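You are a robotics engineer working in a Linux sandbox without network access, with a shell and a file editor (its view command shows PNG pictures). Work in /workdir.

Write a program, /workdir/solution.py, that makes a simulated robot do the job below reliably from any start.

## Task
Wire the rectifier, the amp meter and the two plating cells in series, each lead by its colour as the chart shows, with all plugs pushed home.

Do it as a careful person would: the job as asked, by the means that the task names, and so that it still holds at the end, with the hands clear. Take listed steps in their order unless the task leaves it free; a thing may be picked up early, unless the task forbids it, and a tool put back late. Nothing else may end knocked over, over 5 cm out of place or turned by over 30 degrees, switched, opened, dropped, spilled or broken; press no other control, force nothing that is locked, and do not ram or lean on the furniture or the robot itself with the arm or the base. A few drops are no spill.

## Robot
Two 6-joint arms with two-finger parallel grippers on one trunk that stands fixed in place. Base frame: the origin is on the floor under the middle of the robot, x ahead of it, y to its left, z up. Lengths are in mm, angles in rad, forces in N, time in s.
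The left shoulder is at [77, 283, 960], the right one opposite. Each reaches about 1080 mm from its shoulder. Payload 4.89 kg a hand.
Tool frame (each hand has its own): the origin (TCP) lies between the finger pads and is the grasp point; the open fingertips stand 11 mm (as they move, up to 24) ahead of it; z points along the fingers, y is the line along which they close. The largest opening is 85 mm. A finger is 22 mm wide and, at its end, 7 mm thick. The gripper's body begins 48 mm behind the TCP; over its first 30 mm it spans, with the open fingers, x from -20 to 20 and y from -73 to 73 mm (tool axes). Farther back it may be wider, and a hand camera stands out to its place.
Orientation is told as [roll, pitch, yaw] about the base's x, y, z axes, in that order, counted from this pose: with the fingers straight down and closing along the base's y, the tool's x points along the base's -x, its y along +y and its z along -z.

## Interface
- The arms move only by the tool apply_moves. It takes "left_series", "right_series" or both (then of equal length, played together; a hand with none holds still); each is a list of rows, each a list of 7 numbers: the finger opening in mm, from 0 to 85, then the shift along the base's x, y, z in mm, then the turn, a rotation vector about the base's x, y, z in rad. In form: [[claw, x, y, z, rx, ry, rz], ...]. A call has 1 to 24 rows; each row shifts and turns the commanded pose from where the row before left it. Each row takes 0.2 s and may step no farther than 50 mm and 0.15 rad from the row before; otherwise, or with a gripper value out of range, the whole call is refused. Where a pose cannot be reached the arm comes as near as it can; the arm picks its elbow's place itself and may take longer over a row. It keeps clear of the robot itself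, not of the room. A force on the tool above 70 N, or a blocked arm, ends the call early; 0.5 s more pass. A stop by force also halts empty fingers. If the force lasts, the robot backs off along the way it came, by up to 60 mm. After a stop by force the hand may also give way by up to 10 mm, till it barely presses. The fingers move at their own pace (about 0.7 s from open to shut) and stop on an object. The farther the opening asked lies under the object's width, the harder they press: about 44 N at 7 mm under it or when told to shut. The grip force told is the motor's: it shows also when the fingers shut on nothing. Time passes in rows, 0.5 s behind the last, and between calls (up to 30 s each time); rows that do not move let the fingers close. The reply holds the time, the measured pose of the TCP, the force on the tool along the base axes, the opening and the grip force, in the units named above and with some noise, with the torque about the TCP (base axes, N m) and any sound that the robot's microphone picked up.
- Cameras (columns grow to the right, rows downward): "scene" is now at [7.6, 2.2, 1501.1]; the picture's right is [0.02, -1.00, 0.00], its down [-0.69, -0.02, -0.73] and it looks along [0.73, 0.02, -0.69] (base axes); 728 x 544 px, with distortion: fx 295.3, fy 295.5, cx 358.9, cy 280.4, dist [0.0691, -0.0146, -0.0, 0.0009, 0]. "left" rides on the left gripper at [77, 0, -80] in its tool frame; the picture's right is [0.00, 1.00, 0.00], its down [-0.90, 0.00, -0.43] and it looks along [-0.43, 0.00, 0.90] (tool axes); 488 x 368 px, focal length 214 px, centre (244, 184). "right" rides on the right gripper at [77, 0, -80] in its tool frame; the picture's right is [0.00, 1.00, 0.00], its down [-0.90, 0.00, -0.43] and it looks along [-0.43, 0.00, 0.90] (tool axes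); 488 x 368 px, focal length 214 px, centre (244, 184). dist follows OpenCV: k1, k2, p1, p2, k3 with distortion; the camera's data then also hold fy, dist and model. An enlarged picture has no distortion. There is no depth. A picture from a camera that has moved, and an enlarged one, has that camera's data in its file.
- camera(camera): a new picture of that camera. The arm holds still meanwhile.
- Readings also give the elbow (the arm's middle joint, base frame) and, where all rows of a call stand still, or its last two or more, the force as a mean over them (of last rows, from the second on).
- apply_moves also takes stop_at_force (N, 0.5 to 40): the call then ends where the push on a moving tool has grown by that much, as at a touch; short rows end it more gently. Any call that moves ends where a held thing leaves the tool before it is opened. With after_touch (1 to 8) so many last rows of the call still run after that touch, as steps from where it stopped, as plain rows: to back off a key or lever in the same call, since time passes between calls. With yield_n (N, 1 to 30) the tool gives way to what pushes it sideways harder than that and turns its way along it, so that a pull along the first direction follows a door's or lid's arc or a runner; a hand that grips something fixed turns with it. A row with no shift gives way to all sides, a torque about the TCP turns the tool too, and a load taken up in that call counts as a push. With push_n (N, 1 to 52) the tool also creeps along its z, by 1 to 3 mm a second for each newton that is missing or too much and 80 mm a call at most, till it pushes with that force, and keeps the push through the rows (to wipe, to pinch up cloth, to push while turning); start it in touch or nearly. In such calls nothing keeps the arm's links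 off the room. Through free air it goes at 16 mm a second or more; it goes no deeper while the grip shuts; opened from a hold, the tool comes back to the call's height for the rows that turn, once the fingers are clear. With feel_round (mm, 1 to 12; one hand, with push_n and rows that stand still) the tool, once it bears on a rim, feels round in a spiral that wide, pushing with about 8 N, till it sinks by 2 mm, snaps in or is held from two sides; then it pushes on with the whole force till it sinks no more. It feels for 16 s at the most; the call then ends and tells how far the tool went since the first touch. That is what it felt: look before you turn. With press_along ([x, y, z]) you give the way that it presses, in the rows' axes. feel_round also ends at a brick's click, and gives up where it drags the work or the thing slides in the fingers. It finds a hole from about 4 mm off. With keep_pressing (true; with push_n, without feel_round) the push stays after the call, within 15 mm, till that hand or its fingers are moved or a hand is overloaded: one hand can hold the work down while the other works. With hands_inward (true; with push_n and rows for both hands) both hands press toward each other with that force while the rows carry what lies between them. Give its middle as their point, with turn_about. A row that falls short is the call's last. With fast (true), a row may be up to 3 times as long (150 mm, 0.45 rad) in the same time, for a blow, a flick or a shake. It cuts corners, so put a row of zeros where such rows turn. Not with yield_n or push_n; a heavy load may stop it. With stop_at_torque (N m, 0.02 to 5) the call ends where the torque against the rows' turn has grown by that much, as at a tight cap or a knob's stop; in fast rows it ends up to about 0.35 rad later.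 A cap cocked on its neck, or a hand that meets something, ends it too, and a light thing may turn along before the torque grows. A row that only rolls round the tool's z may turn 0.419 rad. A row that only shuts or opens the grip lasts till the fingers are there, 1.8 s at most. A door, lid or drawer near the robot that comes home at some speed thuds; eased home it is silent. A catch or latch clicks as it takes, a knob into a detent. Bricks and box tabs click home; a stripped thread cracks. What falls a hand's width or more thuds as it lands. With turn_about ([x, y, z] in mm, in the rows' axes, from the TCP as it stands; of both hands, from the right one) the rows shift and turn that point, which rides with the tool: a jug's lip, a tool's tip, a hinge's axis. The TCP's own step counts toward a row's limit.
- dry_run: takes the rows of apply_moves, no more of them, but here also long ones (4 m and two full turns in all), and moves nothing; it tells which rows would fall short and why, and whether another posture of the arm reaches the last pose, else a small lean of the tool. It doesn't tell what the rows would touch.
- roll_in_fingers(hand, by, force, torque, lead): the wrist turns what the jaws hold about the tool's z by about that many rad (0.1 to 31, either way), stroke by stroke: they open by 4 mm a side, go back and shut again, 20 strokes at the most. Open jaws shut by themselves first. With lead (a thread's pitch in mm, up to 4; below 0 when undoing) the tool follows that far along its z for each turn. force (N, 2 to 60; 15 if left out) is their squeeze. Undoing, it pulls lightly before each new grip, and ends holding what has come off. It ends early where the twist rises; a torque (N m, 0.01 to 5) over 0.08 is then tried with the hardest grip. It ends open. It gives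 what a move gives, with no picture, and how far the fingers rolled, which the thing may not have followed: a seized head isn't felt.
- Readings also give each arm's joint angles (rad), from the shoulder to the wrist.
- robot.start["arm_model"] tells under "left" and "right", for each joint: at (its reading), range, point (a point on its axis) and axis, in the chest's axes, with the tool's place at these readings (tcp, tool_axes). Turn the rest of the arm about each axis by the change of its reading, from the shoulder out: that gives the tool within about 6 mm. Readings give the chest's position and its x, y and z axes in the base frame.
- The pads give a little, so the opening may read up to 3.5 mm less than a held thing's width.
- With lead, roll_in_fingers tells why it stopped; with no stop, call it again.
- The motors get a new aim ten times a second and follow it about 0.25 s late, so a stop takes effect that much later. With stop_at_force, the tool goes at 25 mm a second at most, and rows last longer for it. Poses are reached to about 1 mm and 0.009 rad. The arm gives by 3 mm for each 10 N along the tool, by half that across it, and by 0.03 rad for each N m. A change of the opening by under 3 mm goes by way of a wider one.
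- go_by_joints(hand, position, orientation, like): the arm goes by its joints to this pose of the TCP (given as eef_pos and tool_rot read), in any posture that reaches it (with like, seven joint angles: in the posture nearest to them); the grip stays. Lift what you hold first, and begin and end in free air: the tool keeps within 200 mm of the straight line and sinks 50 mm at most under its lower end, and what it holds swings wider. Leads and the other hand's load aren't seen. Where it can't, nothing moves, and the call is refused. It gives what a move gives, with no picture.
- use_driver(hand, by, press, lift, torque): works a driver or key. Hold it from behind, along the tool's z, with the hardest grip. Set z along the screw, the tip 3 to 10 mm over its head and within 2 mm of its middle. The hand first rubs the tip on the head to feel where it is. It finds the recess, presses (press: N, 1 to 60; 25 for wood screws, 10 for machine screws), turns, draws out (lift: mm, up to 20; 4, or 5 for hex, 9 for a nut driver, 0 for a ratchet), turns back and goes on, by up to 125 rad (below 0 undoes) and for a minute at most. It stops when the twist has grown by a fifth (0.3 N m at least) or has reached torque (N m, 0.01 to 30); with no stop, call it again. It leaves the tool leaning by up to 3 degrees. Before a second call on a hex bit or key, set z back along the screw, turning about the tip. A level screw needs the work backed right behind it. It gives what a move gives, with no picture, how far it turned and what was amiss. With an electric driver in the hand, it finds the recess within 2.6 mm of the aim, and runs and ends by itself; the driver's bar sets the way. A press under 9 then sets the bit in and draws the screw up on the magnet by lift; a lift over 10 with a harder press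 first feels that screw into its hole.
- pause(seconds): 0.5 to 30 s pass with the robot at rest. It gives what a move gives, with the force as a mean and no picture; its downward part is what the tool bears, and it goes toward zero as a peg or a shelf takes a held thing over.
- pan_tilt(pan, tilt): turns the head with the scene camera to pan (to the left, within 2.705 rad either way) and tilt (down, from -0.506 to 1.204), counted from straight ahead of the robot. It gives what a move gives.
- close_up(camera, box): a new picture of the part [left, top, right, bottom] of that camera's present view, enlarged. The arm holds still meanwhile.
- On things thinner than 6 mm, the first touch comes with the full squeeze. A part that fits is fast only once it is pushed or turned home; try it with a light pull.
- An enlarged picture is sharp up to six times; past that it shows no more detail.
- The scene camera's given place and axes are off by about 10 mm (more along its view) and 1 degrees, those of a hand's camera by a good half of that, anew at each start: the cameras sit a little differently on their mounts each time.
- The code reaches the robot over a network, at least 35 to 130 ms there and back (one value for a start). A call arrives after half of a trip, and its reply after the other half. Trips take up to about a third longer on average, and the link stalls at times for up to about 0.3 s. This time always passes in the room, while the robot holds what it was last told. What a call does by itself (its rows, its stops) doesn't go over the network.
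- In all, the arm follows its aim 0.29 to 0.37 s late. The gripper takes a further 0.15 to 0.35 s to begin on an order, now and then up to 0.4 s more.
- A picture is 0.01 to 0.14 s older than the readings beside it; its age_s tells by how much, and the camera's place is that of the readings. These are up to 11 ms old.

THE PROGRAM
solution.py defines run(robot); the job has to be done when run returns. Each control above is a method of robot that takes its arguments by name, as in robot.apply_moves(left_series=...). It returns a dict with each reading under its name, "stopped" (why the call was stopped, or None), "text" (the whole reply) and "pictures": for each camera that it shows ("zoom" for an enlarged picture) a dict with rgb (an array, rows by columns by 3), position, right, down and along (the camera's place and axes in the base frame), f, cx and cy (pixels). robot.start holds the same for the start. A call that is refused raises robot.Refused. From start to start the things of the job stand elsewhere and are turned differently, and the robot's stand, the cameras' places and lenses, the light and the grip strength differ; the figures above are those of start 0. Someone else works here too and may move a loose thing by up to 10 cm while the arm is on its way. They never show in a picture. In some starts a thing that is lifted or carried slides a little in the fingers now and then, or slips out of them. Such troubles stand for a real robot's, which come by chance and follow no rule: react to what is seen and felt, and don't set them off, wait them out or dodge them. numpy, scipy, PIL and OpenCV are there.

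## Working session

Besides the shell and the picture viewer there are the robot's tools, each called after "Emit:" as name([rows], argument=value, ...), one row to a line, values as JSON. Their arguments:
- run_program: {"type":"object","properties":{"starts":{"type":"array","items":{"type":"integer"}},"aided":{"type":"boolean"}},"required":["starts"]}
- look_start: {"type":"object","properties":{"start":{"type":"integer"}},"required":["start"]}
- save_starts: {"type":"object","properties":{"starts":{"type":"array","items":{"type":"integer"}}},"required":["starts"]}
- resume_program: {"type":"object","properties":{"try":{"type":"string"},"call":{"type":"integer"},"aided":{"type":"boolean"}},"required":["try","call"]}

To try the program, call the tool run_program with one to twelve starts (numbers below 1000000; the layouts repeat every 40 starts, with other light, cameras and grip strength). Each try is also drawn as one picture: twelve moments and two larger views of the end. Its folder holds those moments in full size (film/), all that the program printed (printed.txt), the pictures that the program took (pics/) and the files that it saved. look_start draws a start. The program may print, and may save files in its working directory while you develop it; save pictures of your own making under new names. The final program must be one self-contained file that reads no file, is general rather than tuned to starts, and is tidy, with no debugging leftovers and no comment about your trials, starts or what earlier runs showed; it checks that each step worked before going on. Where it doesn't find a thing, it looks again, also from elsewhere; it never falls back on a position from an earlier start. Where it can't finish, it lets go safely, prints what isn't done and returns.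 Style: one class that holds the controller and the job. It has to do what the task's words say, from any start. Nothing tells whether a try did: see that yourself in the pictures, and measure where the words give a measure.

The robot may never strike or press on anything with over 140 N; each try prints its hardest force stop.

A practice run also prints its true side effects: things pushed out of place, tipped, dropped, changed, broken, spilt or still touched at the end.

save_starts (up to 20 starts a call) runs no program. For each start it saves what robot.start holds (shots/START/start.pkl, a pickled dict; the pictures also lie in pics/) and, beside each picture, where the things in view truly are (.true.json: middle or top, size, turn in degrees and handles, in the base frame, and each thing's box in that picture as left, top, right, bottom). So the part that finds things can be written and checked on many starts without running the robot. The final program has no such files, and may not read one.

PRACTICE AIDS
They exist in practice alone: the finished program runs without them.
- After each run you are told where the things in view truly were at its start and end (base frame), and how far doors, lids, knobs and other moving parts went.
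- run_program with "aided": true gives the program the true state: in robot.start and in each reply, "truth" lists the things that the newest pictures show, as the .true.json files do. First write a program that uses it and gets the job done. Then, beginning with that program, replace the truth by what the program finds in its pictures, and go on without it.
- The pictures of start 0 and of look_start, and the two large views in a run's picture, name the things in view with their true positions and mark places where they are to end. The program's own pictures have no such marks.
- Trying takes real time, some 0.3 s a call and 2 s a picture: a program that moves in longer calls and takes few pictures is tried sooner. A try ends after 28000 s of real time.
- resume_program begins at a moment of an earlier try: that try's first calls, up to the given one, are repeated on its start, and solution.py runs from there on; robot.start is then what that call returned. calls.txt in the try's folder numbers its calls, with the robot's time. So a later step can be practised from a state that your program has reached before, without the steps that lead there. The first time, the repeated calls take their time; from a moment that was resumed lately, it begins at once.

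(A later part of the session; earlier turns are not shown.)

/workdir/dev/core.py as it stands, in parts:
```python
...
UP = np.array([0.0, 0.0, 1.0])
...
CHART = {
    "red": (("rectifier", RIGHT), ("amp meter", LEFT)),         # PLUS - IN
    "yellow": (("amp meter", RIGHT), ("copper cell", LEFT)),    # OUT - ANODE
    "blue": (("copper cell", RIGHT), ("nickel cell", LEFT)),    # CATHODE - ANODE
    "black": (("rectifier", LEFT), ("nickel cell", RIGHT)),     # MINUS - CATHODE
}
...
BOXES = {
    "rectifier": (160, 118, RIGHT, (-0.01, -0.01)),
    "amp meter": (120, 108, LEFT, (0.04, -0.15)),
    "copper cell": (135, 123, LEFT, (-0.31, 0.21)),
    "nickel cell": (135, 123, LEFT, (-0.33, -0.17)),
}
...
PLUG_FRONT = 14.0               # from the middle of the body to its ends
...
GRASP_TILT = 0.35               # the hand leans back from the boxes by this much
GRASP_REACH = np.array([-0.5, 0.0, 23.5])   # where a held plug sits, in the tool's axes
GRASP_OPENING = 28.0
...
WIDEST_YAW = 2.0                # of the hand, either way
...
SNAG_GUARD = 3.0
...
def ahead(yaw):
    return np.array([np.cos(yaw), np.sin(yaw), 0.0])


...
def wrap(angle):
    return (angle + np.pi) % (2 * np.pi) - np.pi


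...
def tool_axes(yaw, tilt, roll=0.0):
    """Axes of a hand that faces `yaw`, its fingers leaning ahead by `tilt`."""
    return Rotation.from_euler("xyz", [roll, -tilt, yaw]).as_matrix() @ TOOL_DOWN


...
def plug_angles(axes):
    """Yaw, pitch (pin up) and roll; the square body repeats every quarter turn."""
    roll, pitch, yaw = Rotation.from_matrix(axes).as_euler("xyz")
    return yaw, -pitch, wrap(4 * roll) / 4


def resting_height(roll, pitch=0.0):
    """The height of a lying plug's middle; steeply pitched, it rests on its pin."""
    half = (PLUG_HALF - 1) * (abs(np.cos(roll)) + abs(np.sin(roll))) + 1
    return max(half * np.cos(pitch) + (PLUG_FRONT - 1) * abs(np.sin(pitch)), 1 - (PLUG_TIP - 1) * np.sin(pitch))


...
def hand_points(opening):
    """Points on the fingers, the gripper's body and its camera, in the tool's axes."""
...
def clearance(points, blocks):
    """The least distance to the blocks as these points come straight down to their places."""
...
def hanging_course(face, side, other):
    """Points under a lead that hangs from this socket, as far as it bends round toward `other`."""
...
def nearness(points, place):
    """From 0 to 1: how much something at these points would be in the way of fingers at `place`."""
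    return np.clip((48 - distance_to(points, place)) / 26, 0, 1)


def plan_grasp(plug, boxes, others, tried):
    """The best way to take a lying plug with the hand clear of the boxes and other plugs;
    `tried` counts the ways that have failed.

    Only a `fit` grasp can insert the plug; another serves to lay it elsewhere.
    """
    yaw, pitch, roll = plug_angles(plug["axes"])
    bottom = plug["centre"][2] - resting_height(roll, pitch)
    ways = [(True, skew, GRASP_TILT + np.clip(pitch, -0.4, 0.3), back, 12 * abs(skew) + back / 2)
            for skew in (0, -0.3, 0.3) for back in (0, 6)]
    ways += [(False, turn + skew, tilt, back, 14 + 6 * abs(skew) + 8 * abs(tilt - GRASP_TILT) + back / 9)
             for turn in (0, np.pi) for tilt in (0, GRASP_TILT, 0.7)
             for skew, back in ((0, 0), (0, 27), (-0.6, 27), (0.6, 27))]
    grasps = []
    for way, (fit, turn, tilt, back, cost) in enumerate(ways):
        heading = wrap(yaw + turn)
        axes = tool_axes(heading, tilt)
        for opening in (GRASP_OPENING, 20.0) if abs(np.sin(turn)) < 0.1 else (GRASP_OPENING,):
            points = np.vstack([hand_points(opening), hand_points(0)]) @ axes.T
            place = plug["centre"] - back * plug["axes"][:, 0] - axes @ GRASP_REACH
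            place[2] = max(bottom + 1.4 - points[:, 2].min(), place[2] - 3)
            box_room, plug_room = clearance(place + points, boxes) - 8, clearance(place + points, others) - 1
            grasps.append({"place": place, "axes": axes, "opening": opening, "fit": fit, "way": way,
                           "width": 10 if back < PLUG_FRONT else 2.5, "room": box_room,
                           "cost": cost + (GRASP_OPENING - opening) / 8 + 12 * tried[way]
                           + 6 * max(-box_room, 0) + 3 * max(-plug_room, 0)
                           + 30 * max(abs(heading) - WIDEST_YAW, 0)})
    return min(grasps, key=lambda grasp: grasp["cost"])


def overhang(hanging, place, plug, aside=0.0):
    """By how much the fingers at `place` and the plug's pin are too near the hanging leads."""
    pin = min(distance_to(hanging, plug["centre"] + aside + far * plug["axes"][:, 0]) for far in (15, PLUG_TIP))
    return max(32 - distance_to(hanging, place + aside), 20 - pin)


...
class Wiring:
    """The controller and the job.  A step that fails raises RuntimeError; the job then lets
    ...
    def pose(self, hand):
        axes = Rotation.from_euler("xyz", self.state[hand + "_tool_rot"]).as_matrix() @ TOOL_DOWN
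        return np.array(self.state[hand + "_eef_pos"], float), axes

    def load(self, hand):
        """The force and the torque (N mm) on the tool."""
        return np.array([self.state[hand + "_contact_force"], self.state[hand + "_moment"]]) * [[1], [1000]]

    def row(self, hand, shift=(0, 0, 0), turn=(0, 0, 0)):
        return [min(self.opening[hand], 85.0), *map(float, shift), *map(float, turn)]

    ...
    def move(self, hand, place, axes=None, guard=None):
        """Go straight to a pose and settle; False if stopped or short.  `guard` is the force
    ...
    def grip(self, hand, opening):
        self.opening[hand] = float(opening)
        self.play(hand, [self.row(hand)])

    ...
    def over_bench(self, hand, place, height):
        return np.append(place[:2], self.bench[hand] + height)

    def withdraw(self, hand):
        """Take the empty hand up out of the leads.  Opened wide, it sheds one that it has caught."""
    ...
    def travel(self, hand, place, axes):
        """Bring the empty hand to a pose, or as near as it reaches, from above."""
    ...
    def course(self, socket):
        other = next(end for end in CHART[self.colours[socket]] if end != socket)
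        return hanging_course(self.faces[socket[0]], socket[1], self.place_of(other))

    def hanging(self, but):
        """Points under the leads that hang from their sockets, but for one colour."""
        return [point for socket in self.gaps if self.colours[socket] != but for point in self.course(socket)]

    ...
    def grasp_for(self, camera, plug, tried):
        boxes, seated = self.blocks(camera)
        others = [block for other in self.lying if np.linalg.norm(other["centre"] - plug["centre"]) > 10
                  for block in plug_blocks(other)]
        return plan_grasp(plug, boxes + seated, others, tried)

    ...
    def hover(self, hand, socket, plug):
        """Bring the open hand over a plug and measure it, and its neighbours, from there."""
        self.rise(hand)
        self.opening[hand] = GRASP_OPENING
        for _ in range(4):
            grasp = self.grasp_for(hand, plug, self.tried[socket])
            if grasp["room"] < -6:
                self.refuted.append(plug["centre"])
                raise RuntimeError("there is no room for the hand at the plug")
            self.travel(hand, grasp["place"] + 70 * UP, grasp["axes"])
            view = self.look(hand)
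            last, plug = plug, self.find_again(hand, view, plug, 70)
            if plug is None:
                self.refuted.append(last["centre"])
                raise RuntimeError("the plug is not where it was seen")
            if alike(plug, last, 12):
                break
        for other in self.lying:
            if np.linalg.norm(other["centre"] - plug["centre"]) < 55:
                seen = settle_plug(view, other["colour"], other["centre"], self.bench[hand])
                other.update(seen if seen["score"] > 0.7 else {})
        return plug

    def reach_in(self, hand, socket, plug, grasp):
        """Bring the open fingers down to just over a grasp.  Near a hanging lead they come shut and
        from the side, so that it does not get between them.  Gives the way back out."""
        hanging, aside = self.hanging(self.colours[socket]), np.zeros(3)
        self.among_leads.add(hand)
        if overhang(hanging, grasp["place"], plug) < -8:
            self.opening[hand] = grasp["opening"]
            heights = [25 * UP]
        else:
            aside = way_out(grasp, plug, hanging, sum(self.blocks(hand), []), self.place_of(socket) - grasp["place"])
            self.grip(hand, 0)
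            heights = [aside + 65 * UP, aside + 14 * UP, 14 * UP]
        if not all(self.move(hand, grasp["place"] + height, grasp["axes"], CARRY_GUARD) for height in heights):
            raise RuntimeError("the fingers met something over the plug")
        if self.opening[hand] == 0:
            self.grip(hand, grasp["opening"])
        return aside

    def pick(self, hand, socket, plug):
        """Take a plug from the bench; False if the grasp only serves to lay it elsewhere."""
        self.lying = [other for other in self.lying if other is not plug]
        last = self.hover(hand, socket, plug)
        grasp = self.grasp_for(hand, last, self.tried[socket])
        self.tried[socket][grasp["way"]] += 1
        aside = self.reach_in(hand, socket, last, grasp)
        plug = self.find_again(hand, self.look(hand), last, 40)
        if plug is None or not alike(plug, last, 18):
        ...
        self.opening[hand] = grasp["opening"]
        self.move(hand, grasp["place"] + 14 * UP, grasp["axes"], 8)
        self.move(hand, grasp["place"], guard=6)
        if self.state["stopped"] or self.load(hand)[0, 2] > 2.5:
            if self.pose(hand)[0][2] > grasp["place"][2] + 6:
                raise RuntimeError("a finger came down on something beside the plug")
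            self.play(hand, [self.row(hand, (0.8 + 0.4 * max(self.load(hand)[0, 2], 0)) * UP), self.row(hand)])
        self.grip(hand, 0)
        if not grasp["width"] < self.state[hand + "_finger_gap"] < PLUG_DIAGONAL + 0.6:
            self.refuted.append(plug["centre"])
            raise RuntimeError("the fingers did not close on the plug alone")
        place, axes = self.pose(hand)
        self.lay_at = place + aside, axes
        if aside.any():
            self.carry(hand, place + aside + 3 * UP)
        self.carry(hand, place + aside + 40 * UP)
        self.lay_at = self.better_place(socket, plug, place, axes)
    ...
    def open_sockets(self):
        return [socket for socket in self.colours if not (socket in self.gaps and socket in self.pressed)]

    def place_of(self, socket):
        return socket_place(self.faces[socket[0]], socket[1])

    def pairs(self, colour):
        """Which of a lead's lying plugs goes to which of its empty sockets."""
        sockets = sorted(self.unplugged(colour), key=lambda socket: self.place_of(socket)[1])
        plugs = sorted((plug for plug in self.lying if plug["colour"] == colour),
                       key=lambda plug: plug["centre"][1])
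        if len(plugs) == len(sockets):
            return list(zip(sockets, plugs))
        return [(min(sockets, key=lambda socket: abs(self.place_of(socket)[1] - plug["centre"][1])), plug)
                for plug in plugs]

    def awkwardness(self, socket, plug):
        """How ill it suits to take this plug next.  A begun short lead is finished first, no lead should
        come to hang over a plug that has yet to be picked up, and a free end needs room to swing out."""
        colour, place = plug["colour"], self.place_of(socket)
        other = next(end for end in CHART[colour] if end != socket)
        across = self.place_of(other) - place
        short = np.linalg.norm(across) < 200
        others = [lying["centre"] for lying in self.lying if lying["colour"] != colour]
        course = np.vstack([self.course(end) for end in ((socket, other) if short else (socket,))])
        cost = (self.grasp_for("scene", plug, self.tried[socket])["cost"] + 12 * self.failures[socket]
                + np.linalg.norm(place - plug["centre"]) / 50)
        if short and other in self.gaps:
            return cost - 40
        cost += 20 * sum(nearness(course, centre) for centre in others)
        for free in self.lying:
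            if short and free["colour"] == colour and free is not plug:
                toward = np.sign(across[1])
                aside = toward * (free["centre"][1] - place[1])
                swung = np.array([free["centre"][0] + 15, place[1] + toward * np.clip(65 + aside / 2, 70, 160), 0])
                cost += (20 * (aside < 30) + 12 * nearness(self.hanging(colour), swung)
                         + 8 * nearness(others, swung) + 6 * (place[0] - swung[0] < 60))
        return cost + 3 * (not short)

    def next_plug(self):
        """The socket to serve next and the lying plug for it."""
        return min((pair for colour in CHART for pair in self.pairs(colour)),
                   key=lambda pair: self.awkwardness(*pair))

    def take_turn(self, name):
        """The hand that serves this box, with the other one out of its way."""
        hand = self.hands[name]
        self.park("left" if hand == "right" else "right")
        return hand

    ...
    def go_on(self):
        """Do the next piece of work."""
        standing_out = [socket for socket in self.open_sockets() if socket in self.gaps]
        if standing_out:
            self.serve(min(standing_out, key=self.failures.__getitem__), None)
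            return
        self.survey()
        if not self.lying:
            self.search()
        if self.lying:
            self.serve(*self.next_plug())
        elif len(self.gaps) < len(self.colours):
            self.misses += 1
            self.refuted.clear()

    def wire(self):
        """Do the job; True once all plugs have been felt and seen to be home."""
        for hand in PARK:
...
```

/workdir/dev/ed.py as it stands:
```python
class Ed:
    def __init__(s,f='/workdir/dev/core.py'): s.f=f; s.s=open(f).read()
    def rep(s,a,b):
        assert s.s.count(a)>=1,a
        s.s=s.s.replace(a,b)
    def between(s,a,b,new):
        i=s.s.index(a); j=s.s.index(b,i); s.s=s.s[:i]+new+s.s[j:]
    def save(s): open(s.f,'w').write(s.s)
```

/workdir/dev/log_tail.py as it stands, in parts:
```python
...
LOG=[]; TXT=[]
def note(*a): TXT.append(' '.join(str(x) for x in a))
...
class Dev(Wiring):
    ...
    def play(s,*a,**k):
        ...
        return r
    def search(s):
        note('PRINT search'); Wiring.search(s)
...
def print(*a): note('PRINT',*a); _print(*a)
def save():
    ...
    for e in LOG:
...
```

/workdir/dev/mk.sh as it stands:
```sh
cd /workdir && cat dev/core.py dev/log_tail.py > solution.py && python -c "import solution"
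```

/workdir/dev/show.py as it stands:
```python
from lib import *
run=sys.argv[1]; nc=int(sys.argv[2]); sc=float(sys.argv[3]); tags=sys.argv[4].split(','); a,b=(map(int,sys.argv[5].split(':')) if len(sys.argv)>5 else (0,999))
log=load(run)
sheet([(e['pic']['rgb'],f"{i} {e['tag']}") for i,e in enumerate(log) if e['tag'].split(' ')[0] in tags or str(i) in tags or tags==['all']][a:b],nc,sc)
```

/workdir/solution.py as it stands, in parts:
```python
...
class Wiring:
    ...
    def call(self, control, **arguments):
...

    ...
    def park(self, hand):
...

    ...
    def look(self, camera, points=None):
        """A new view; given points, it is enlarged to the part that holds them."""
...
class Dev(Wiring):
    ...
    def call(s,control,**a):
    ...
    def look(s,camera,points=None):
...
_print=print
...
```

View /workdir/dev/g.png

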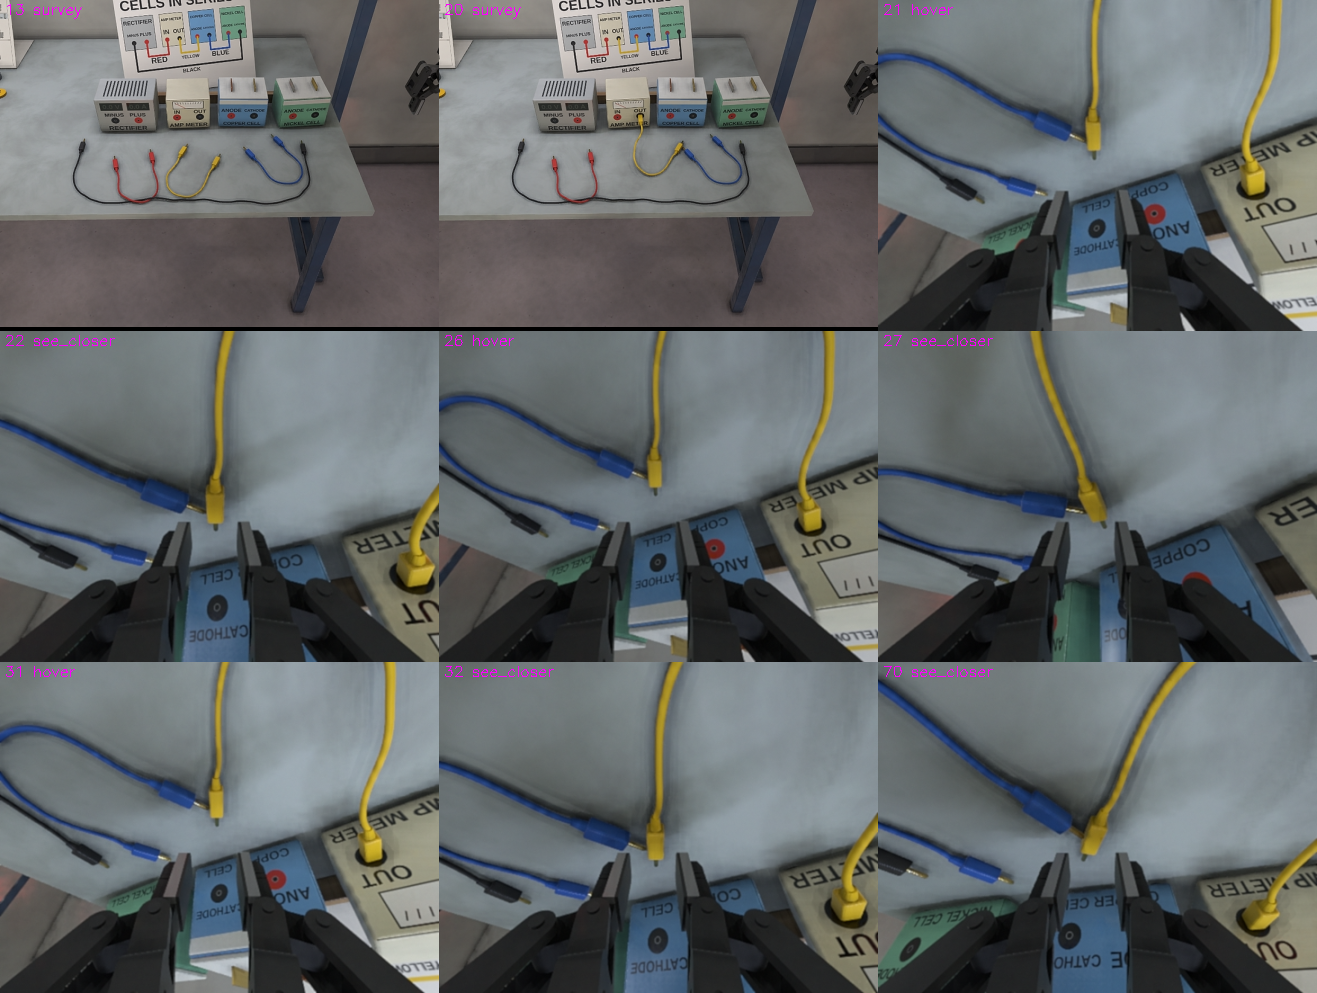

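```bash
cd /workdir/dev; cat > x.py <<'E'
from ed import Ed
e=Ed()
e.between('def plan_grasp(','def overhang(','''def plan_grasp(plug, boxes, others, tried):
    """The best way to take a lying plug with the hand clear of the boxes and other plugs;
    `tried` counts the ways that have failed.

    Only a `fit` grasp can insert the plug; another serves to lay it elsewhere.  With a `slide`
    the fingers come down behind the plug and move up along it, nudging a neighbour aside.
    """
    yaw, pitch, roll = plug_angles(plug["axes"])
    bottom = plug["centre"][2] - resting_height(roll, pitch)
    ways = [(True, skew, GRASP_TILT + np.clip(pitch, -0.4, 0.3), back, slide, 12 * abs(skew) + back / 2 + slide / 7)
            for skew in (0, -0.3, 0.3) for back, slide in ((0, 0), (6, 0), (0, 28), (0, 40))]
    ways += [(False, turn + skew, tilt, back, 0, 20 + 6 * abs(skew) + 8 * abs(tilt - GRASP_TILT) + back / 9)
             for turn in (0, np.pi) for tilt in (0, GRASP_TILT, 0.7)
             for skew, back in ((0, 0), (0, 27), (-0.6, 27), (0.6, 27))]
    grasps = []
    for way, (fit, turn, tilt, back, slide, cost) in enumerate(ways):
        heading, slide = wrap(yaw + turn), slide * ahead(yaw)
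        axes = tool_axes(heading, tilt)
        for opening in (GRASP_OPENING, 20.0) if abs(np.sin(turn)) < 0.1 else (GRASP_OPENING,):
            points = np.vstack([hand_points(opening), hand_points(0)]) @ axes.T
            place = plug["centre"] - back * plug["axes"][:, 0] - axes @ GRASP_REACH
            place[2] = max(bottom + 1.4 - points[:, 2].min(), place[2] - 3)
            room = clearance(np.vstack([place + points, place - slide + points]), boxes) - 8
            landing, touching = (max(1 - clearance(at + points, others), 0) for at in (place - slide, place))
            grasps.append({"place": place, "axes": axes, "opening": opening, "slide": slide, "fit": fit,
                           "way": way, "width": 10 if back < PLUG_FRONT else 2.5, "room": room,
                           "cost": cost + (GRASP_OPENING - opening) / 8 + 12 * tried[way] + 6 * max(-room, 0)
                           + 5 * landing + touching + 30 * max(abs(heading) - WIDEST_YAW, 0)})
    return min(grasps, key=lambda grasp: grasp["cost"])


''')
e.between('''        self.opening[hand] = grasp["opening"]
        self.move(hand, grasp["place"] + 14''','''        if not grasp["width"] <''','''        self.close_on(hand, grasp)
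''')
e.rep('''    def pick(self,''','''    def close_on(self, hand, grasp):
        """Lower the open fingers round the plug, and shut them."""
        landing = grasp["place"] - grasp["slide"]
        self.opening[hand] = grasp["opening"]
        self.move(hand, landing + 14 * UP, grasp["axes"], 8)
        self.move(hand, landing, guard=6)
        if self.state["stopped"] or self.load(hand)[0, 2] > 2.5:
            if self.pose(hand)[0][2] > landing[2] + 6:
                raise RuntimeError("a finger came down on something beside the plug")
            self.play(hand, [self.row(hand, (0.8 + 0.4 * max(self.load(hand)[0, 2], 0)) * UP), self.row(hand)])
        if grasp["slide"].any() and not self.move(hand, self.pose(hand)[0] + grasp["slide"], guard=4):
            raise RuntimeError("the fingers did not get round the plug")
        self.grip(hand, 0)

    def draw_out(self, hand, socket):
        """Bring the plug for this socket into the open: if its lead hangs from the next box,
        put the shut fingers into the loop and draw that away from the boxes."""
        other = self.other_end(socket)
        if other not in self.gaps or not self.is_short(socket):
            return
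        yaw = self.faces[socket[0]]["yaw"]
        inside = 0.6 * self.place_of(socket) + 0.4 * self.place_of(other) - 62 * ahead(yaw)
        self.travel(hand, self.over_bench(hand, inside, 120), tool_axes(yaw, 0.1))
        self.grip(hand, 0)
        self.among_leads.add(hand)
        if self.move(hand, self.over_bench(hand, inside, 33), guard=SNAG_GUARD):
            self.move(hand, self.over_bench(hand, inside - 150 * ahead(yaw), 33), guard=SNAG_GUARD)
            self.move(hand, self.pose(hand)[0] + 70 * ahead(yaw), guard=SNAG_GUARD)
        self.withdraw(hand)

    def pick(self,''')
e.rep('''                self.refuted.append(plug["centre"])
                raise RuntimeError("there is no room for the hand at the plug")''','''                self.refuted.append(plug["centre"])
                self.draw_out(hand, socket)
                raise RuntimeError("there was no room for the hand at the plug")''')
e.rep('''            self.refuted.clear()
''','''            self.refuted.clear()
            for socket in self.open_sockets():
                self.draw_out(self.take_turn(socket[0]), socket)
''')
e.rep('''        other = next(end for end in CHART[self.colours[socket]] if end != socket)
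        return hanging_course(self.faces[socket[0]], socket[1], self.place_of(other))''','''        return hanging_course(self.faces[socket[0]], socket[1], self.place_of(self.other_end(socket)))''')
e.rep('''    def pairs(self,''','''    def other_end(self, socket):
        return next(end for end in CHART[self.colours[socket]] if end != socket)

    def is_short(self, socket):
        """Whether this socket's lead only has to reach the next box."""
        return np.linalg.norm(self.place_of(self.other_end(socket)) - self.place_of(socket)) < 250

    def pairs(self,''')
e.between('    def awkwardness(','    def next_plug(','''    def awkwardness(self, socket, plug):
        """How ill it suits to take this plug next.  A begun short lead is finished first, and no lead should
        come to hang over a plug that has yet to be picked up.  A free end needs room to swing out, so the
        work goes from the middle of the row outward."""
        colour, place, other = plug["colour"], self.place_of(socket), self.other_end(socket)
        cost = (self.grasp_for("scene", plug, self.tried[socket])["cost"] + 12 * self.failures[socket]
                + np.linalg.norm(place - plug["centre"]) / 50)
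        others = [lying["centre"] for lying in self.lying if lying["colour"] != colour]
        middle = np.mean([face["middle"][1] for face in self.faces.values()])
        if not self.is_short(socket):
            return cost + 12 + 20 * sum(nearness(self.course(socket), centre) for centre in others)
        if other in self.gaps:
            return cost - 40
        course = np.vstack([self.course(socket), self.course(other)])
        cost += 20 * sum(nearness(course, centre) for centre in others)
        cost += abs((place[1] + self.place_of(other)[1]) / 2 - middle) / 20
        for free in self.lying:
            if free["colour"] == colour and free is not plug:
                toward = np.sign(self.place_of(other)[1] - place[1])
                aside = toward * (free["centre"][1] - place[1])
                swung = np.array([free["centre"][0] + 15, place[1] + toward * np.clip(65 + aside / 2, 70, 160), 0])
                cost += (20 * (aside < 30) + 6 * (place[0] - swung[0] < 60) + 5 * nearness(others, swung)
                         + sum(7 * nearness(self.hanging(colour), swung + (0, toward * far, 0)) for far in (0, 40)))
        return cost

''')
e.save()
e=Ed('/workdir/dev/log_tail.py')
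e.rep("    def search(s):","    def draw_out(s,*a):\n        note('PRINT draw_out',a,'call',s.n); Wiring.draw_out(s,*a)\n    def close_on(s,hand,grasp):\n        if grasp['slide'].any(): note('PRINT slide',np.linalg.norm(grasp['slide']).round(),'pic',len(LOG))\n        Wiring.close_on(s,hand,grasp)\n    def search(s):")
e.save()
E
python x.py; sh mk.sh; cat t_hook.py | head -40
```

```text
def run(robot):
    w=Wiring.__new__(Wiring); w.robot=robot; w.state=dict(robot.start); h='right'
    w.opening={k:float(w.state[k+'_finger_gap']) for k in PARK}; w.opening[h]=28.
    pics=[]
    def say(t):
        w.call('pause',seconds=.5); print(t,w.pose(h)[0].round(),w.load(h)[0],w.state[h+'_finger_gap'])
        pics.append(w.call('camera',camera=h)['pictures'][h]['rgb'])
    low,ax=w.pose(h); say('start')
    top=np.append(low[:2],1030)
    print(w.move(h,top,guard=3), w.state['stopped']); say('risen')
    here=w.pose(h)[0]
    w.move(h,np.append(low[:2],880),guard=8); say('down')
    w.grip(h,85); say('wide')
    print(w.move(h,top,guard=3), w.state['stopped']); say('risen')
    if w.pose(h)[0][2]<1025:
        w.move(h,np.append(low[:2],880),guard=8)
        w.move(h,np.append(low[:2]-[40,40],880),guard=8); say('aside')
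        print(w.move(h,top-[40,40,0],guard=3), w.state['stopped']); say('risen')
    while len(pics)%4: pics.append(pics[0]*0)
    cv2.imwrite('sheet.png',np.vstack([np.hstack(pics[k:k+4]) for k in range(0,len(pics),4)])[...,::-1])
```

```bash
cd /workdir/dev; cat > mkres.py <<'E'
# python mkres.py RUN PIC : solution.py that goes on from the state at that logged picture
import sys,pickle
import numpy as np
run,k=sys.argv[1],int(sys.argv[2]); log=pickle.load(open(run+'/log.pkl','rb')); e=log[k]
mounts={x['cam']:x['mount'].tolist() for x in log[:k+1]}
faces={n:dict(middle=f['middle'].tolist(),yaw=float(f['yaw'])) for n,f in e['faces'].items()}
tail=f'''
def run(robot):
    robot.start['pictures']={{c:robot.camera(camera=c)['pictures'][c] for c in ('scene','left','right')}}
    w=Dev(robot)
    w.mounts={{k:np.array(v) for k,v in {mounts}.items()}}; w.bench={ {k:float(v) for k,v in e['bench'].items()} }
    w.faces={{k:dict(middle=np.array(f['middle']),yaw=f['yaw']) for k,f in {faces}.items()}}
    w.hands=dict(zip(BOXES,('left','left','right','right'))); w.gaps={ {k:float(v) for k,v in e['gaps'].items()} }; w.pressed=set(w.gaps)
    w.find_boxes=w.calibrate_head=lambda: None; w.calibrate_hand=lambda h: None
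    try: w.run()
    finally: save()
'''
open('/workdir/solution.py','w').write(open('core.py').read()+open('log_tail.py').read()+tail); print('call',e['n'],e['tag'])
E
python mkres.py ../runs/019_start59 84
```

```text
call 429 survey
```

Emit:
resume_program(try="019_start59", call=429, aided=true)

```text
start 59: the program ran to its end; ended at 2558 s after 933 calls; force stops 0; side effects: none; picture: runs/020_start59/film.png
truly, at the start (base frame, mm): red lead middle [608.0, 143.0, 745.0]; red plug middle [669.0, 225.0, 746.0], turned -65.0 degrees; red plug middle [708.0, 138.0, 746.0], turned -64.0 degrees; yellow lead middle [595.0, 46.0, 744.0]; yellow plug middle [689.0, 75.0, 747.0], turned -106.0 degrees; yellow plug middle [677.0, -18.0, 746.0], turned -98.0 degrees; blue lead middle [572.0, -172.0, 743.0]; blue plug middle [649.0, -106.0, 746.0], turned -77.0 degrees; blue plug middle [670.0, -199.0, 746.0], turned -77.0 degrees; black lead middle [481.0, 41.0, 672.0]; black plug middle [566.0, 351.0, 748.0], turned -64.0 degrees; black plug middle [634.0, -228.0, 748.0], turned -102.0 degrees; nickel cell middle [812.0, -225.0, 801.0], turned -93.0 degrees; copper cell middle [826.0, -68.0, 801.0], turned -87.0 degrees
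truly, at the end (base frame, mm): red lead middle [679.0, 158.0, 778.0]; red plug middle [773.0, 233.0, 785.0], turned -90.0 degrees; red plug middle [745.0, 119.0, 785.0], turned -87.0 degrees; yellow lead middle [668.0, 30.0, 767.0]; yellow plug middle [728.0, 98.0, 759.0], turned -77.0 degrees; yellow plug middle [765.0, -38.0, 785.0], turned -88.0 degrees; blue lead middle [675.0, -145.0, 773.0]; blue plug middle [768.0, -102.0, 785.0], turned -88.0 degrees; blue plug middle [758.0, -192.0, 785.0], turned -90.0 degrees; black lead middle [596.0, 43.0, 755.0]; black plug middle [773.0, 297.0, 785.0], turned -84.0 degrees; black plug middle [757.0, -256.0, 785.0], turned -92.0 degrees; rectifier middle [835.0, 265.0, 799.0], turned -90.0 degrees; nickel cell middle [820.0, -225.0, 801.0], turned -91.0 degrees
yellow lead at the amp meter: there was no room for the hand at the plug
yellow lead at the amp meter: the plug has moved
yellow lead at the amp meter: the plug is not where it was seen
yellow lead at the amp meter: the plug or its lead was held back
yellow lead at the amp meter: the plug is not where it was seen
yellow lead at the amp meter: there was no room for the hand at the plug
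yellow lead at the amp meter: the plug is not where it was seen
yellow lead at the amp meter: the plug is not where it was seen
yellow lead at the amp meter: there was no room for the hand at the plug
yellow lead at the amp meter: there was no room for the hand at the plug
yellow lead at the amp meter: the plug is not where it was seen
yellow lead at the amp meter: there was no room for the hand at the plug
yellow lead at the amp meter: there was no room for the hand at the plug
yellow lead at the amp meter: the plug is not where it was seen
yellow lead at the amp meter: the plug is not where it was seen
yellow lead at the amp meter: the plug is not where it was seen
yellow lead at the amp meter: there was no room for the hand at the plug
yellow lead at the amp meter: the plug is not where it was seen
yellow lead at the amp meter: the plug is not where it was seen
yellow lead at the amp meter: there was no room for the hand at the plug
yellow lead at the amp meter: there was no room for the hand at the plug
yellow lead at the amp meter: there was no room for the hand at the plug
yellow lead at the amp meter: the plug is not where it was seen
Stopped: a plug is nowhere to be seen
Not done: the yellow plug is not home in the amp meter.
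```

```bash
cd /workdir/dev; grep -v '^    d \|seated' ../runs/020_start59/trace.txt | cut -c1-200 | head -60; python - <<'E'
from lib import *
log=load('../runs/020_start59'); last=None
for i,e in enumerate(log):
    T=[(t['name'][:3],t['centre'],t['yaw'],t.get('tilt')) for t in e['st']['truth'] if t['name'] in('yellow plug','amp meter') and t['centre'][2]!=785]
    if T and T[0]!=last: print(i,e['tag'],e['n'],T); last=T[0]
E
python show.py ../runs/020_start59 4 0.68 survey,hover,see_closer 0:20
```

```text
PRINT search
serve ('amp meter', -1) yellow call 14 pic 7 (array([734., 138., 760.]), array([ -5., -38.,  28.]), {'opening': 28.0, 'fit': True, 'way': 1, 'cost': np.float64(74.72216026009278)}, 36)
PRINT draw_out ('left', ('amp meter', -1)) call 14
  STOP call 19 ['play', 'play', 'move', 'draw_out', 'draw_out'] stopped in row 3 (left hand): the force on the tool changed by as much as was asked; the c
PRINT yellow lead at the amp meter: there was no room for the hand at the plug
PRINT search
serve ('amp meter', -1) yellow call 36 pic 14 (array([725., 137., 748.]), array([16.,  0., -8.]), {'opening': 28.0, 'fit': False, 'way': 17, 'cost': 23.0}, -3)
  reach way 21 open 28.0 score 0.54 overhang 21
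  UNDER 21 aside [ 15. -26.   0.] call 44 pic 15
PRINT yellow lead at the amp meter: the plug has moved
serve ('amp meter', -1) yellow call 56 pic 20 (array([706., 129., 747.]), array([-170.,   -0.,   -7.]), {'opening': 28.0, 'fit': False, 'way': 32, 'cost': np.float64(31.370373509543597)}, 17)
PRINT yellow lead at the amp meter: the plug is not where it was seen
PRINT search
serve ('amp meter', -1) yellow call 86 pic 32 (array([724., 136., 760.]), array([ 17., -38.,  18.]), {'opening': 28.0, 'fit': False, 'way': 17, 'cost': np.float64(31.7869328929204)}, 29)
  reach way 17 open 28.0 score 0.68 overhang 24
  UNDER 24 aside [ -0. -30.   0.] call 94 pic 33
  STOP call 99 ['play', 'play', 'move', 'carry', 'pick'] stopped in row 1 (left hand): the force on the tool changed by as much as was asked; the c
PRINT yellow lead at the amp meter: the plug or its lead was held back
  STOP call 100 ['play', 'play', 'move', 'lay_down', 'let_go'] stopped in row 3 (left hand): the force on the tool changed by as much as was asked; the c
  STOP call 102 ['play', 'play', 'move', 'lay_down', 'let_go'] stopped in row 1 (left hand): the force on the tool changed by as much as was asked; the c
PRINT search
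serve ('amp meter', -1) yellow call 119 pic 41 (array([730., 101., 759.]), array([  4., -35., -10.]), {'opening': 28.0, 'fit': False, 'way': 23, 'cost': np.float64(59.42415494436119)}, 69)
PRINT yellow lead at the amp meter: the plug is not where it was seen
PRINT search
serve ('amp meter', -1) yellow call 148 pic 53 (array([727., 102., 761.]), array([  4., -41., -34.]), {'opening': 28.0, 'fit': False, 'way': 23, 'cost': np.float64(64.04303221537174)}, 85)
PRINT draw_out ('left', ('amp meter', -1)) call 151
  STOP call 157 ['play', 'play', 'move', 'draw_out', 'draw_out'] stopped in row 3 (left hand): the force on the tool changed by as much as was asked; the c
PRINT yellow lead at the amp meter: there was no room for the hand at the plug
PRINT search
serve ('amp meter', -1) yellow call 186 pic 65 (array([730., 104., 759.]), array([ 11., -37.,  -6.]), {'opening': 28.0, 'fit': False, 'way': 23, 'cost': np.float64(62.125329771056855)}, 95)
PRINT yellow lead at the amp meter: the plug is not where it was seen
PRINT search
serve ('amp meter', -1) yellow call 229 pic 81 (array([690.,  92., 748.]), array([178.,  -0.,  11.]), {'opening': 28.0, 'fit': False, 'way': 28, 'cost': 20.0}, 66)
PRINT yellow lead at the amp meter: the plug is not where it was seen
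PRINT search
serve ('amp meter', -1) yellow call 259 pic 93 (array([701., 105., 748.]), array([-178.,   -0.,   -9.]), {'opening': 28.0, 'fit': False, 'way': 28, 'cost': np.float64(65.03788003228621)}, 123)
PRINT draw_out ('left', ('amp meter', -1)) call 259
  STOP call 264 ['play', 'play', 'move', 'draw_out', 'draw_out'] stopped in row 3 (left hand): the force on the tool changed by as much as was asked; the c
PRINT yellow lead at the amp meter: there was no room for the hand at the plug
PRINT search
serve ('amp meter', -1) yellow call 294 pic 104 (array([705., 107., 747.]), array([-174.,   -0.,  -23.]), {'opening': 28.0, 'fit': False, 'way': 28, 'cost': np.float64(73.21287668471435)}, 143)
PRINT draw_out ('left', ('amp meter', -1)) call 294
  STOP call 299 ['play', 'play', 'move', 'draw_out', 'draw_out'] stopped in row 3 (left hand): the force on the tool changed by as much as was asked; the c
PRINT yellow lead at the amp meter: there was no room for the hand at the plug
PRINT search
serve ('amp meter', -1) yellow call 340 pic 119 (array([726., 100., 761.]), array([  3., -43., -23.]), {'opening': 28.0, 'fit': False, 'way': 23, 'cost': np.float64(54.58320408538343)}, 136)
PRINT yellow lead at the amp meter: the plug is not where it was seen
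PRINT search
PRINT draw_out ('left', ('amp meter', -1)) call 403
  STOP call 408 ['play', 'play', 'move', 'draw_out', 'draw_out'] stopped in row 3 (left hand): the force on the tool changed by as much as was asked; the c
serve ('amp meter', -1) yellow call 414 pic 143 (array([725., 102., 747.]), array([ 5.,  0., -2.]), {'opening': 28.0, 'fit': False, 'way': 19, 'cost': 26.6}, 120)
PRINT draw_out ('left', ('amp meter', -1)) call 417
  STOP call 423 ['play', 'play', 'move', 'draw_out', 'draw_out'] stopped in row 3 (left hand): the force on the tool changed by as much as was asked; the c
PRINT yellow lead at the amp meter: there was no room for the hand at the plug
PRINT search
serve ('amp meter', -1) yellow call 452 pic 155 (array([727., 102., 760.]), array([ 12., -40.,   4.]), {'opening': 28.0, 'fit': False, 'way': 23, 'cost': np.float64(42.905064764900914)}, 148)
PRINT draw_out ('left', ('amp meter', -1)) call 456
  STOP call 462 ['play', 'play', 'move', 'draw_out', 'draw_out'] stopped in row 3 (left hand): the force on the tool changed by as much as was asked; the c
PRINT yellow lead at the amp meter: there was no room for the hand at the plug
PRINT search
0 survey 1 [('yel', [737.0, 135.0, 755.0], -79.0, 59)]
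7 see_box 25 [('yel', [727.0, 136.0, 756.0], -74.0, 57), ('amp', [813.0, 96.0, 794.0], -96.0, 0)]
34 see_box 108 [('yel', [728.0, 101.0, 759.0], -78.0, 48), ('amp', [809.0, 90.0, 794.0], -87.0, 0)]
54 see_box 163 [('yel', [729.0, 102.0, 759.0], -76.0, 48), ('amp', [809.0, 90.0, 794.0], -87.0, 0)]
93 see_box 270 [('yel', [729.0, 103.0, 759.0], -75.0, 48), ('amp', [809.0, 90.0, 794.0], -87.0, 0)]
104 see_box 305 [('yel', [728.0, 101.0, 759.0], -75.0, 48), ('amp', [809.0, 90.0, 794.0], -87.0, 0)]
156 see_box 468 [('yel', [727.0, 100.0, 759.0], -75.0, 49), ('amp', [809.0, 90.0, 794.0], -87.0, 0)]
205 see_box 598 [('yel', [727.0, 99.0, 759.0], -75.0, 49), ('amp', [809.0, 90.0, 794.0], -87.0, 0)]
261 survey 758 [('yel', [728.0, 100.0, 759.0], -75.0, 50)]
262 see_box 769 [('yel', [728.0, 99.0, 759.0], -76.0, 50), ('amp', [809.0, 90.0, 794.0], -87.0, 0)]
274 see_box 807 [('yel', [727.0, 99.0, 759.0], -76.0, 50), ('amp', [809.0, 90.0, 794.0], -87.0, 0)]
```

View /workdir/dev/g.png

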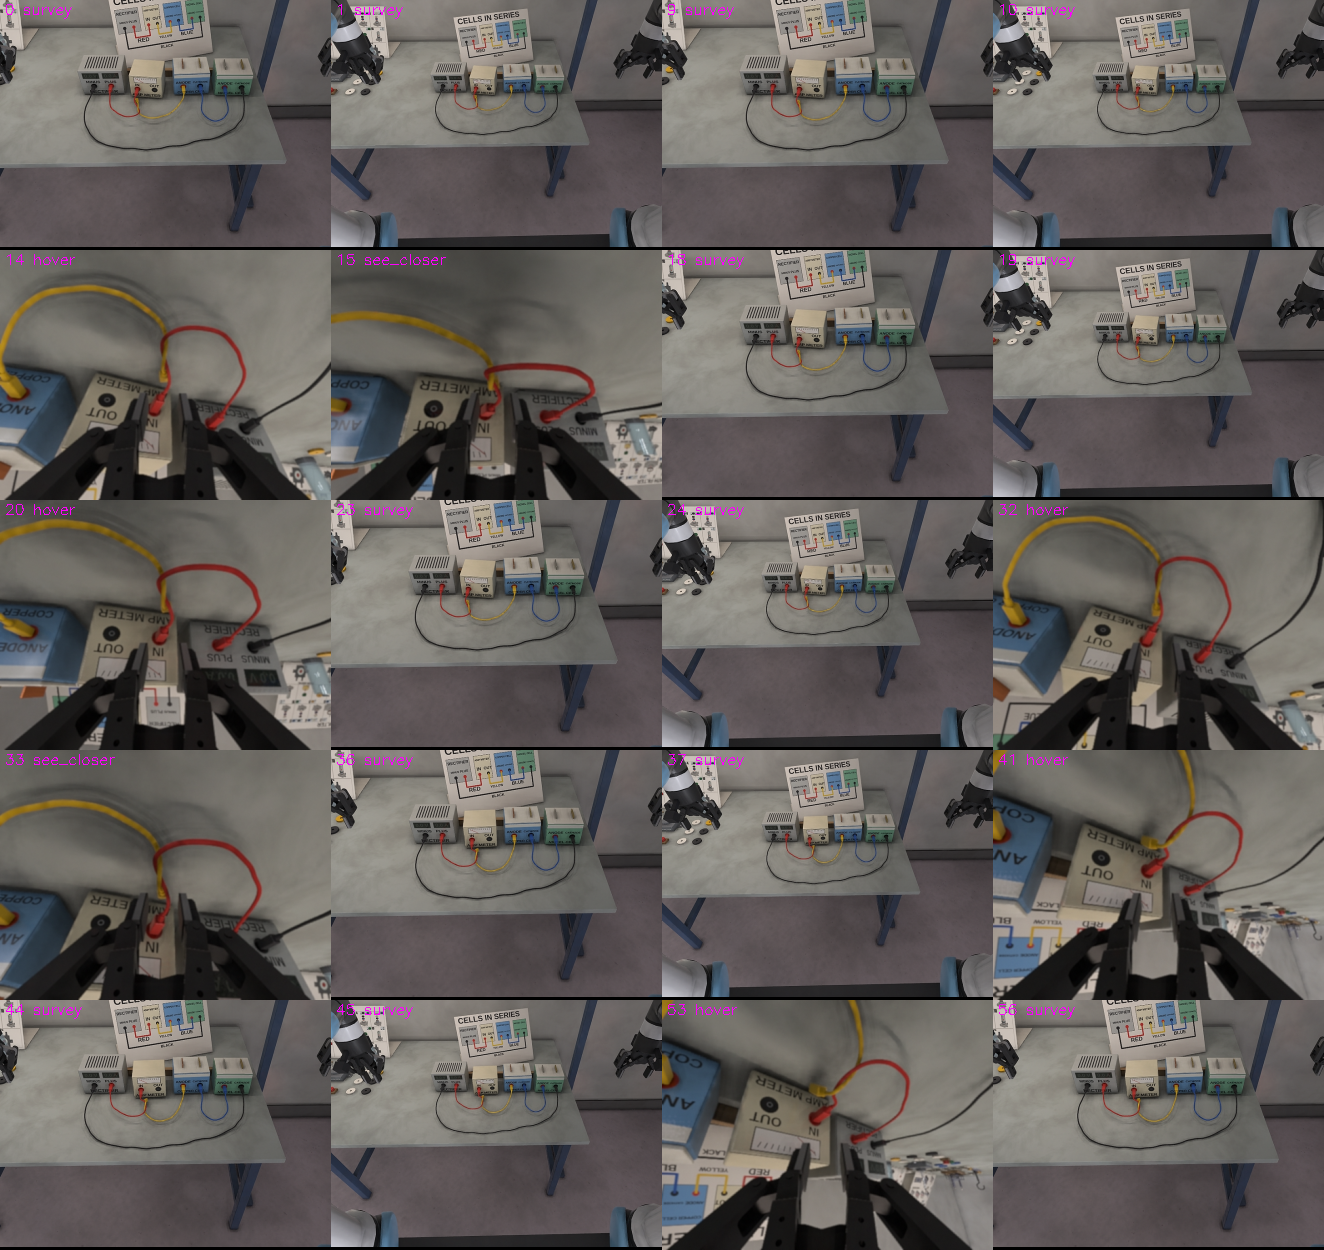

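```bash
cd /workdir/dev; python mkres.py ../runs/019_start59 84; cd ..; python - <<'E'
s=open('solution.py').read()
i=s.rindex('    try: w.run()')
s=s[:i]+'''    h='left'; pics=[]; socket=('amp meter',-1); other=w.other_end(socket)
    def say(t):
        w.call('pause',seconds=.5); v=w.look('scene',[[x,y,z] for x in (560,790) for y in (-90,260) for z in (740,800)])
        _print(t,w.pose(h)[0].round(),w.load(h)[0],[(t['centre'],t['yaw'],t['tilt']) for t in w.state['truth'] if t['name']=='yellow plug' and t['centre'][2]!=785])
        pics.append(cv2.resize(v['picture']['rgb'],(440,330))); pics.append(cv2.resize(w.look(h)['picture']['rgb'],(440,330)))
    yaw=w.faces[socket[0]]['yaw']
    say('before')
    inside = 0.6 * w.place_of(socket) + 0.4 * w.place_of(other) - 62 * ahead(yaw)
    w.travel(h, w.over_bench(h, inside, 120), tool_axes(yaw, 0.1)); w.grip(h,0)
    w.move(h, w.over_bench(h, inside, 33), guard=3); say('down')
    for far in (60,90,120,150,180):
        ok=w.move(h, w.over_bench(h, inside-far*ahead(yaw), 33), guard=5); say(f'{far} {ok}')
    w.move(h, w.pose(h)[0] + 70 * ahead(yaw), guard=3); w.withdraw(h); w.park(h); say('after')
    cv2.imwrite('sheet.png',np.vstack([np.hstack(pics[k:k+4]) for k in range(0,len(pics),4)])[...,::-1])
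'''
open('solution.py','w').write(s)
E
```

```text
call 429 survey
```

Emit:
resume_program(try="019_start59", call=429, aided=true)

```text
start 59: the program ran to its end; ended at 815 s after 41 calls; force stops 0; side effects: none; picture: runs/021_start59/film.png
truly, at the start (base frame, mm): red lead middle [608.0, 143.0, 745.0]; red plug middle [669.0, 225.0, 746.0], turned -65.0 degrees; red plug middle [708.0, 138.0, 746.0], turned -64.0 degrees; yellow lead middle [595.0, 46.0, 744.0]; yellow plug middle [689.0, 75.0, 747.0], turned -106.0 degrees; yellow plug middle [677.0, -18.0, 746.0], turned -98.0 degrees; blue lead middle [572.0, -172.0, 743.0]; blue plug middle [649.0, -106.0, 746.0], turned -77.0 degrees; blue plug middle [670.0, -199.0, 746.0], turned -77.0 degrees; black lead middle [481.0, 41.0, 672.0]; black plug middle [566.0, 351.0, 748.0], turned -64.0 degrees; black plug middle [634.0, -228.0, 748.0], turned -102.0 degrees; nickel cell middle [812.0, -225.0, 801.0], turned -93.0 degrees; copper cell middle [826.0, -68.0, 801.0], turned -87.0 degrees
truly, at the end (base frame, mm): red lead middle [677.0, 184.0, 774.0]; red plug middle [773.0, 233.0, 785.0], turned -90.0 degrees; red plug middle [755.0, 134.0, 785.0], turned -95.0 degrees; yellow lead middle [644.0, 19.0, 756.0]; yellow plug middle [650.0, 148.0, 746.0], turned -29.0 degrees; yellow plug middle [765.0, -38.0, 785.0], turned -89.0 degrees; blue lead middle [675.0, -145.0, 773.0]; blue plug middle [768.0, -102.0, 785.0], turned -88.0 degrees; blue plug middle [758.0, -192.0, 785.0], turned -90.0 degrees; black lead middle [596.0, 43.0, 755.0]; black plug middle [773.0, 297.0, 785.0], turned -83.0 degrees; black plug middle [757.0, -256.0, 785.0], turned -92.0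 degrees; rectifier middle [835.0, 265.0, 799.0], turned -90.0 degrees; nickel cell middle [820.0, -225.0, 801.0], turned -91.0 degrees
before [ 539.  430. 1051.] [-1.   0.4  0.2] [([737.0, 135.0, 755.0], -79.0, 59)]
down [704.  32. 773.] [ 0.3 -0.7  0.9] [([737.0, 135.0, 755.0], -79.0, 59)]
60 True [646.  37. 774.] [ 1.4 -1.4  0. ] [([737.0, 136.0, 756.0], -66.0, 59)]
90 False [620.  39. 774.] [0.  0.4 1.1] [([711.0, 119.0, 777.0], -82.0, 84)]
120 False [614.  39. 774.] [ 0.8 -0.1 -0.1] []
150 False [609.  40. 774.] [1.5 0.  0.8] []
180 False [606.  40. 774.] [ 0.7  0.2 -0.3] []
after [ 540.  429. 1052.] [0.1 0.5 0.8] [([650.0, 148.0, 746.0], -29.0, 90)]
```

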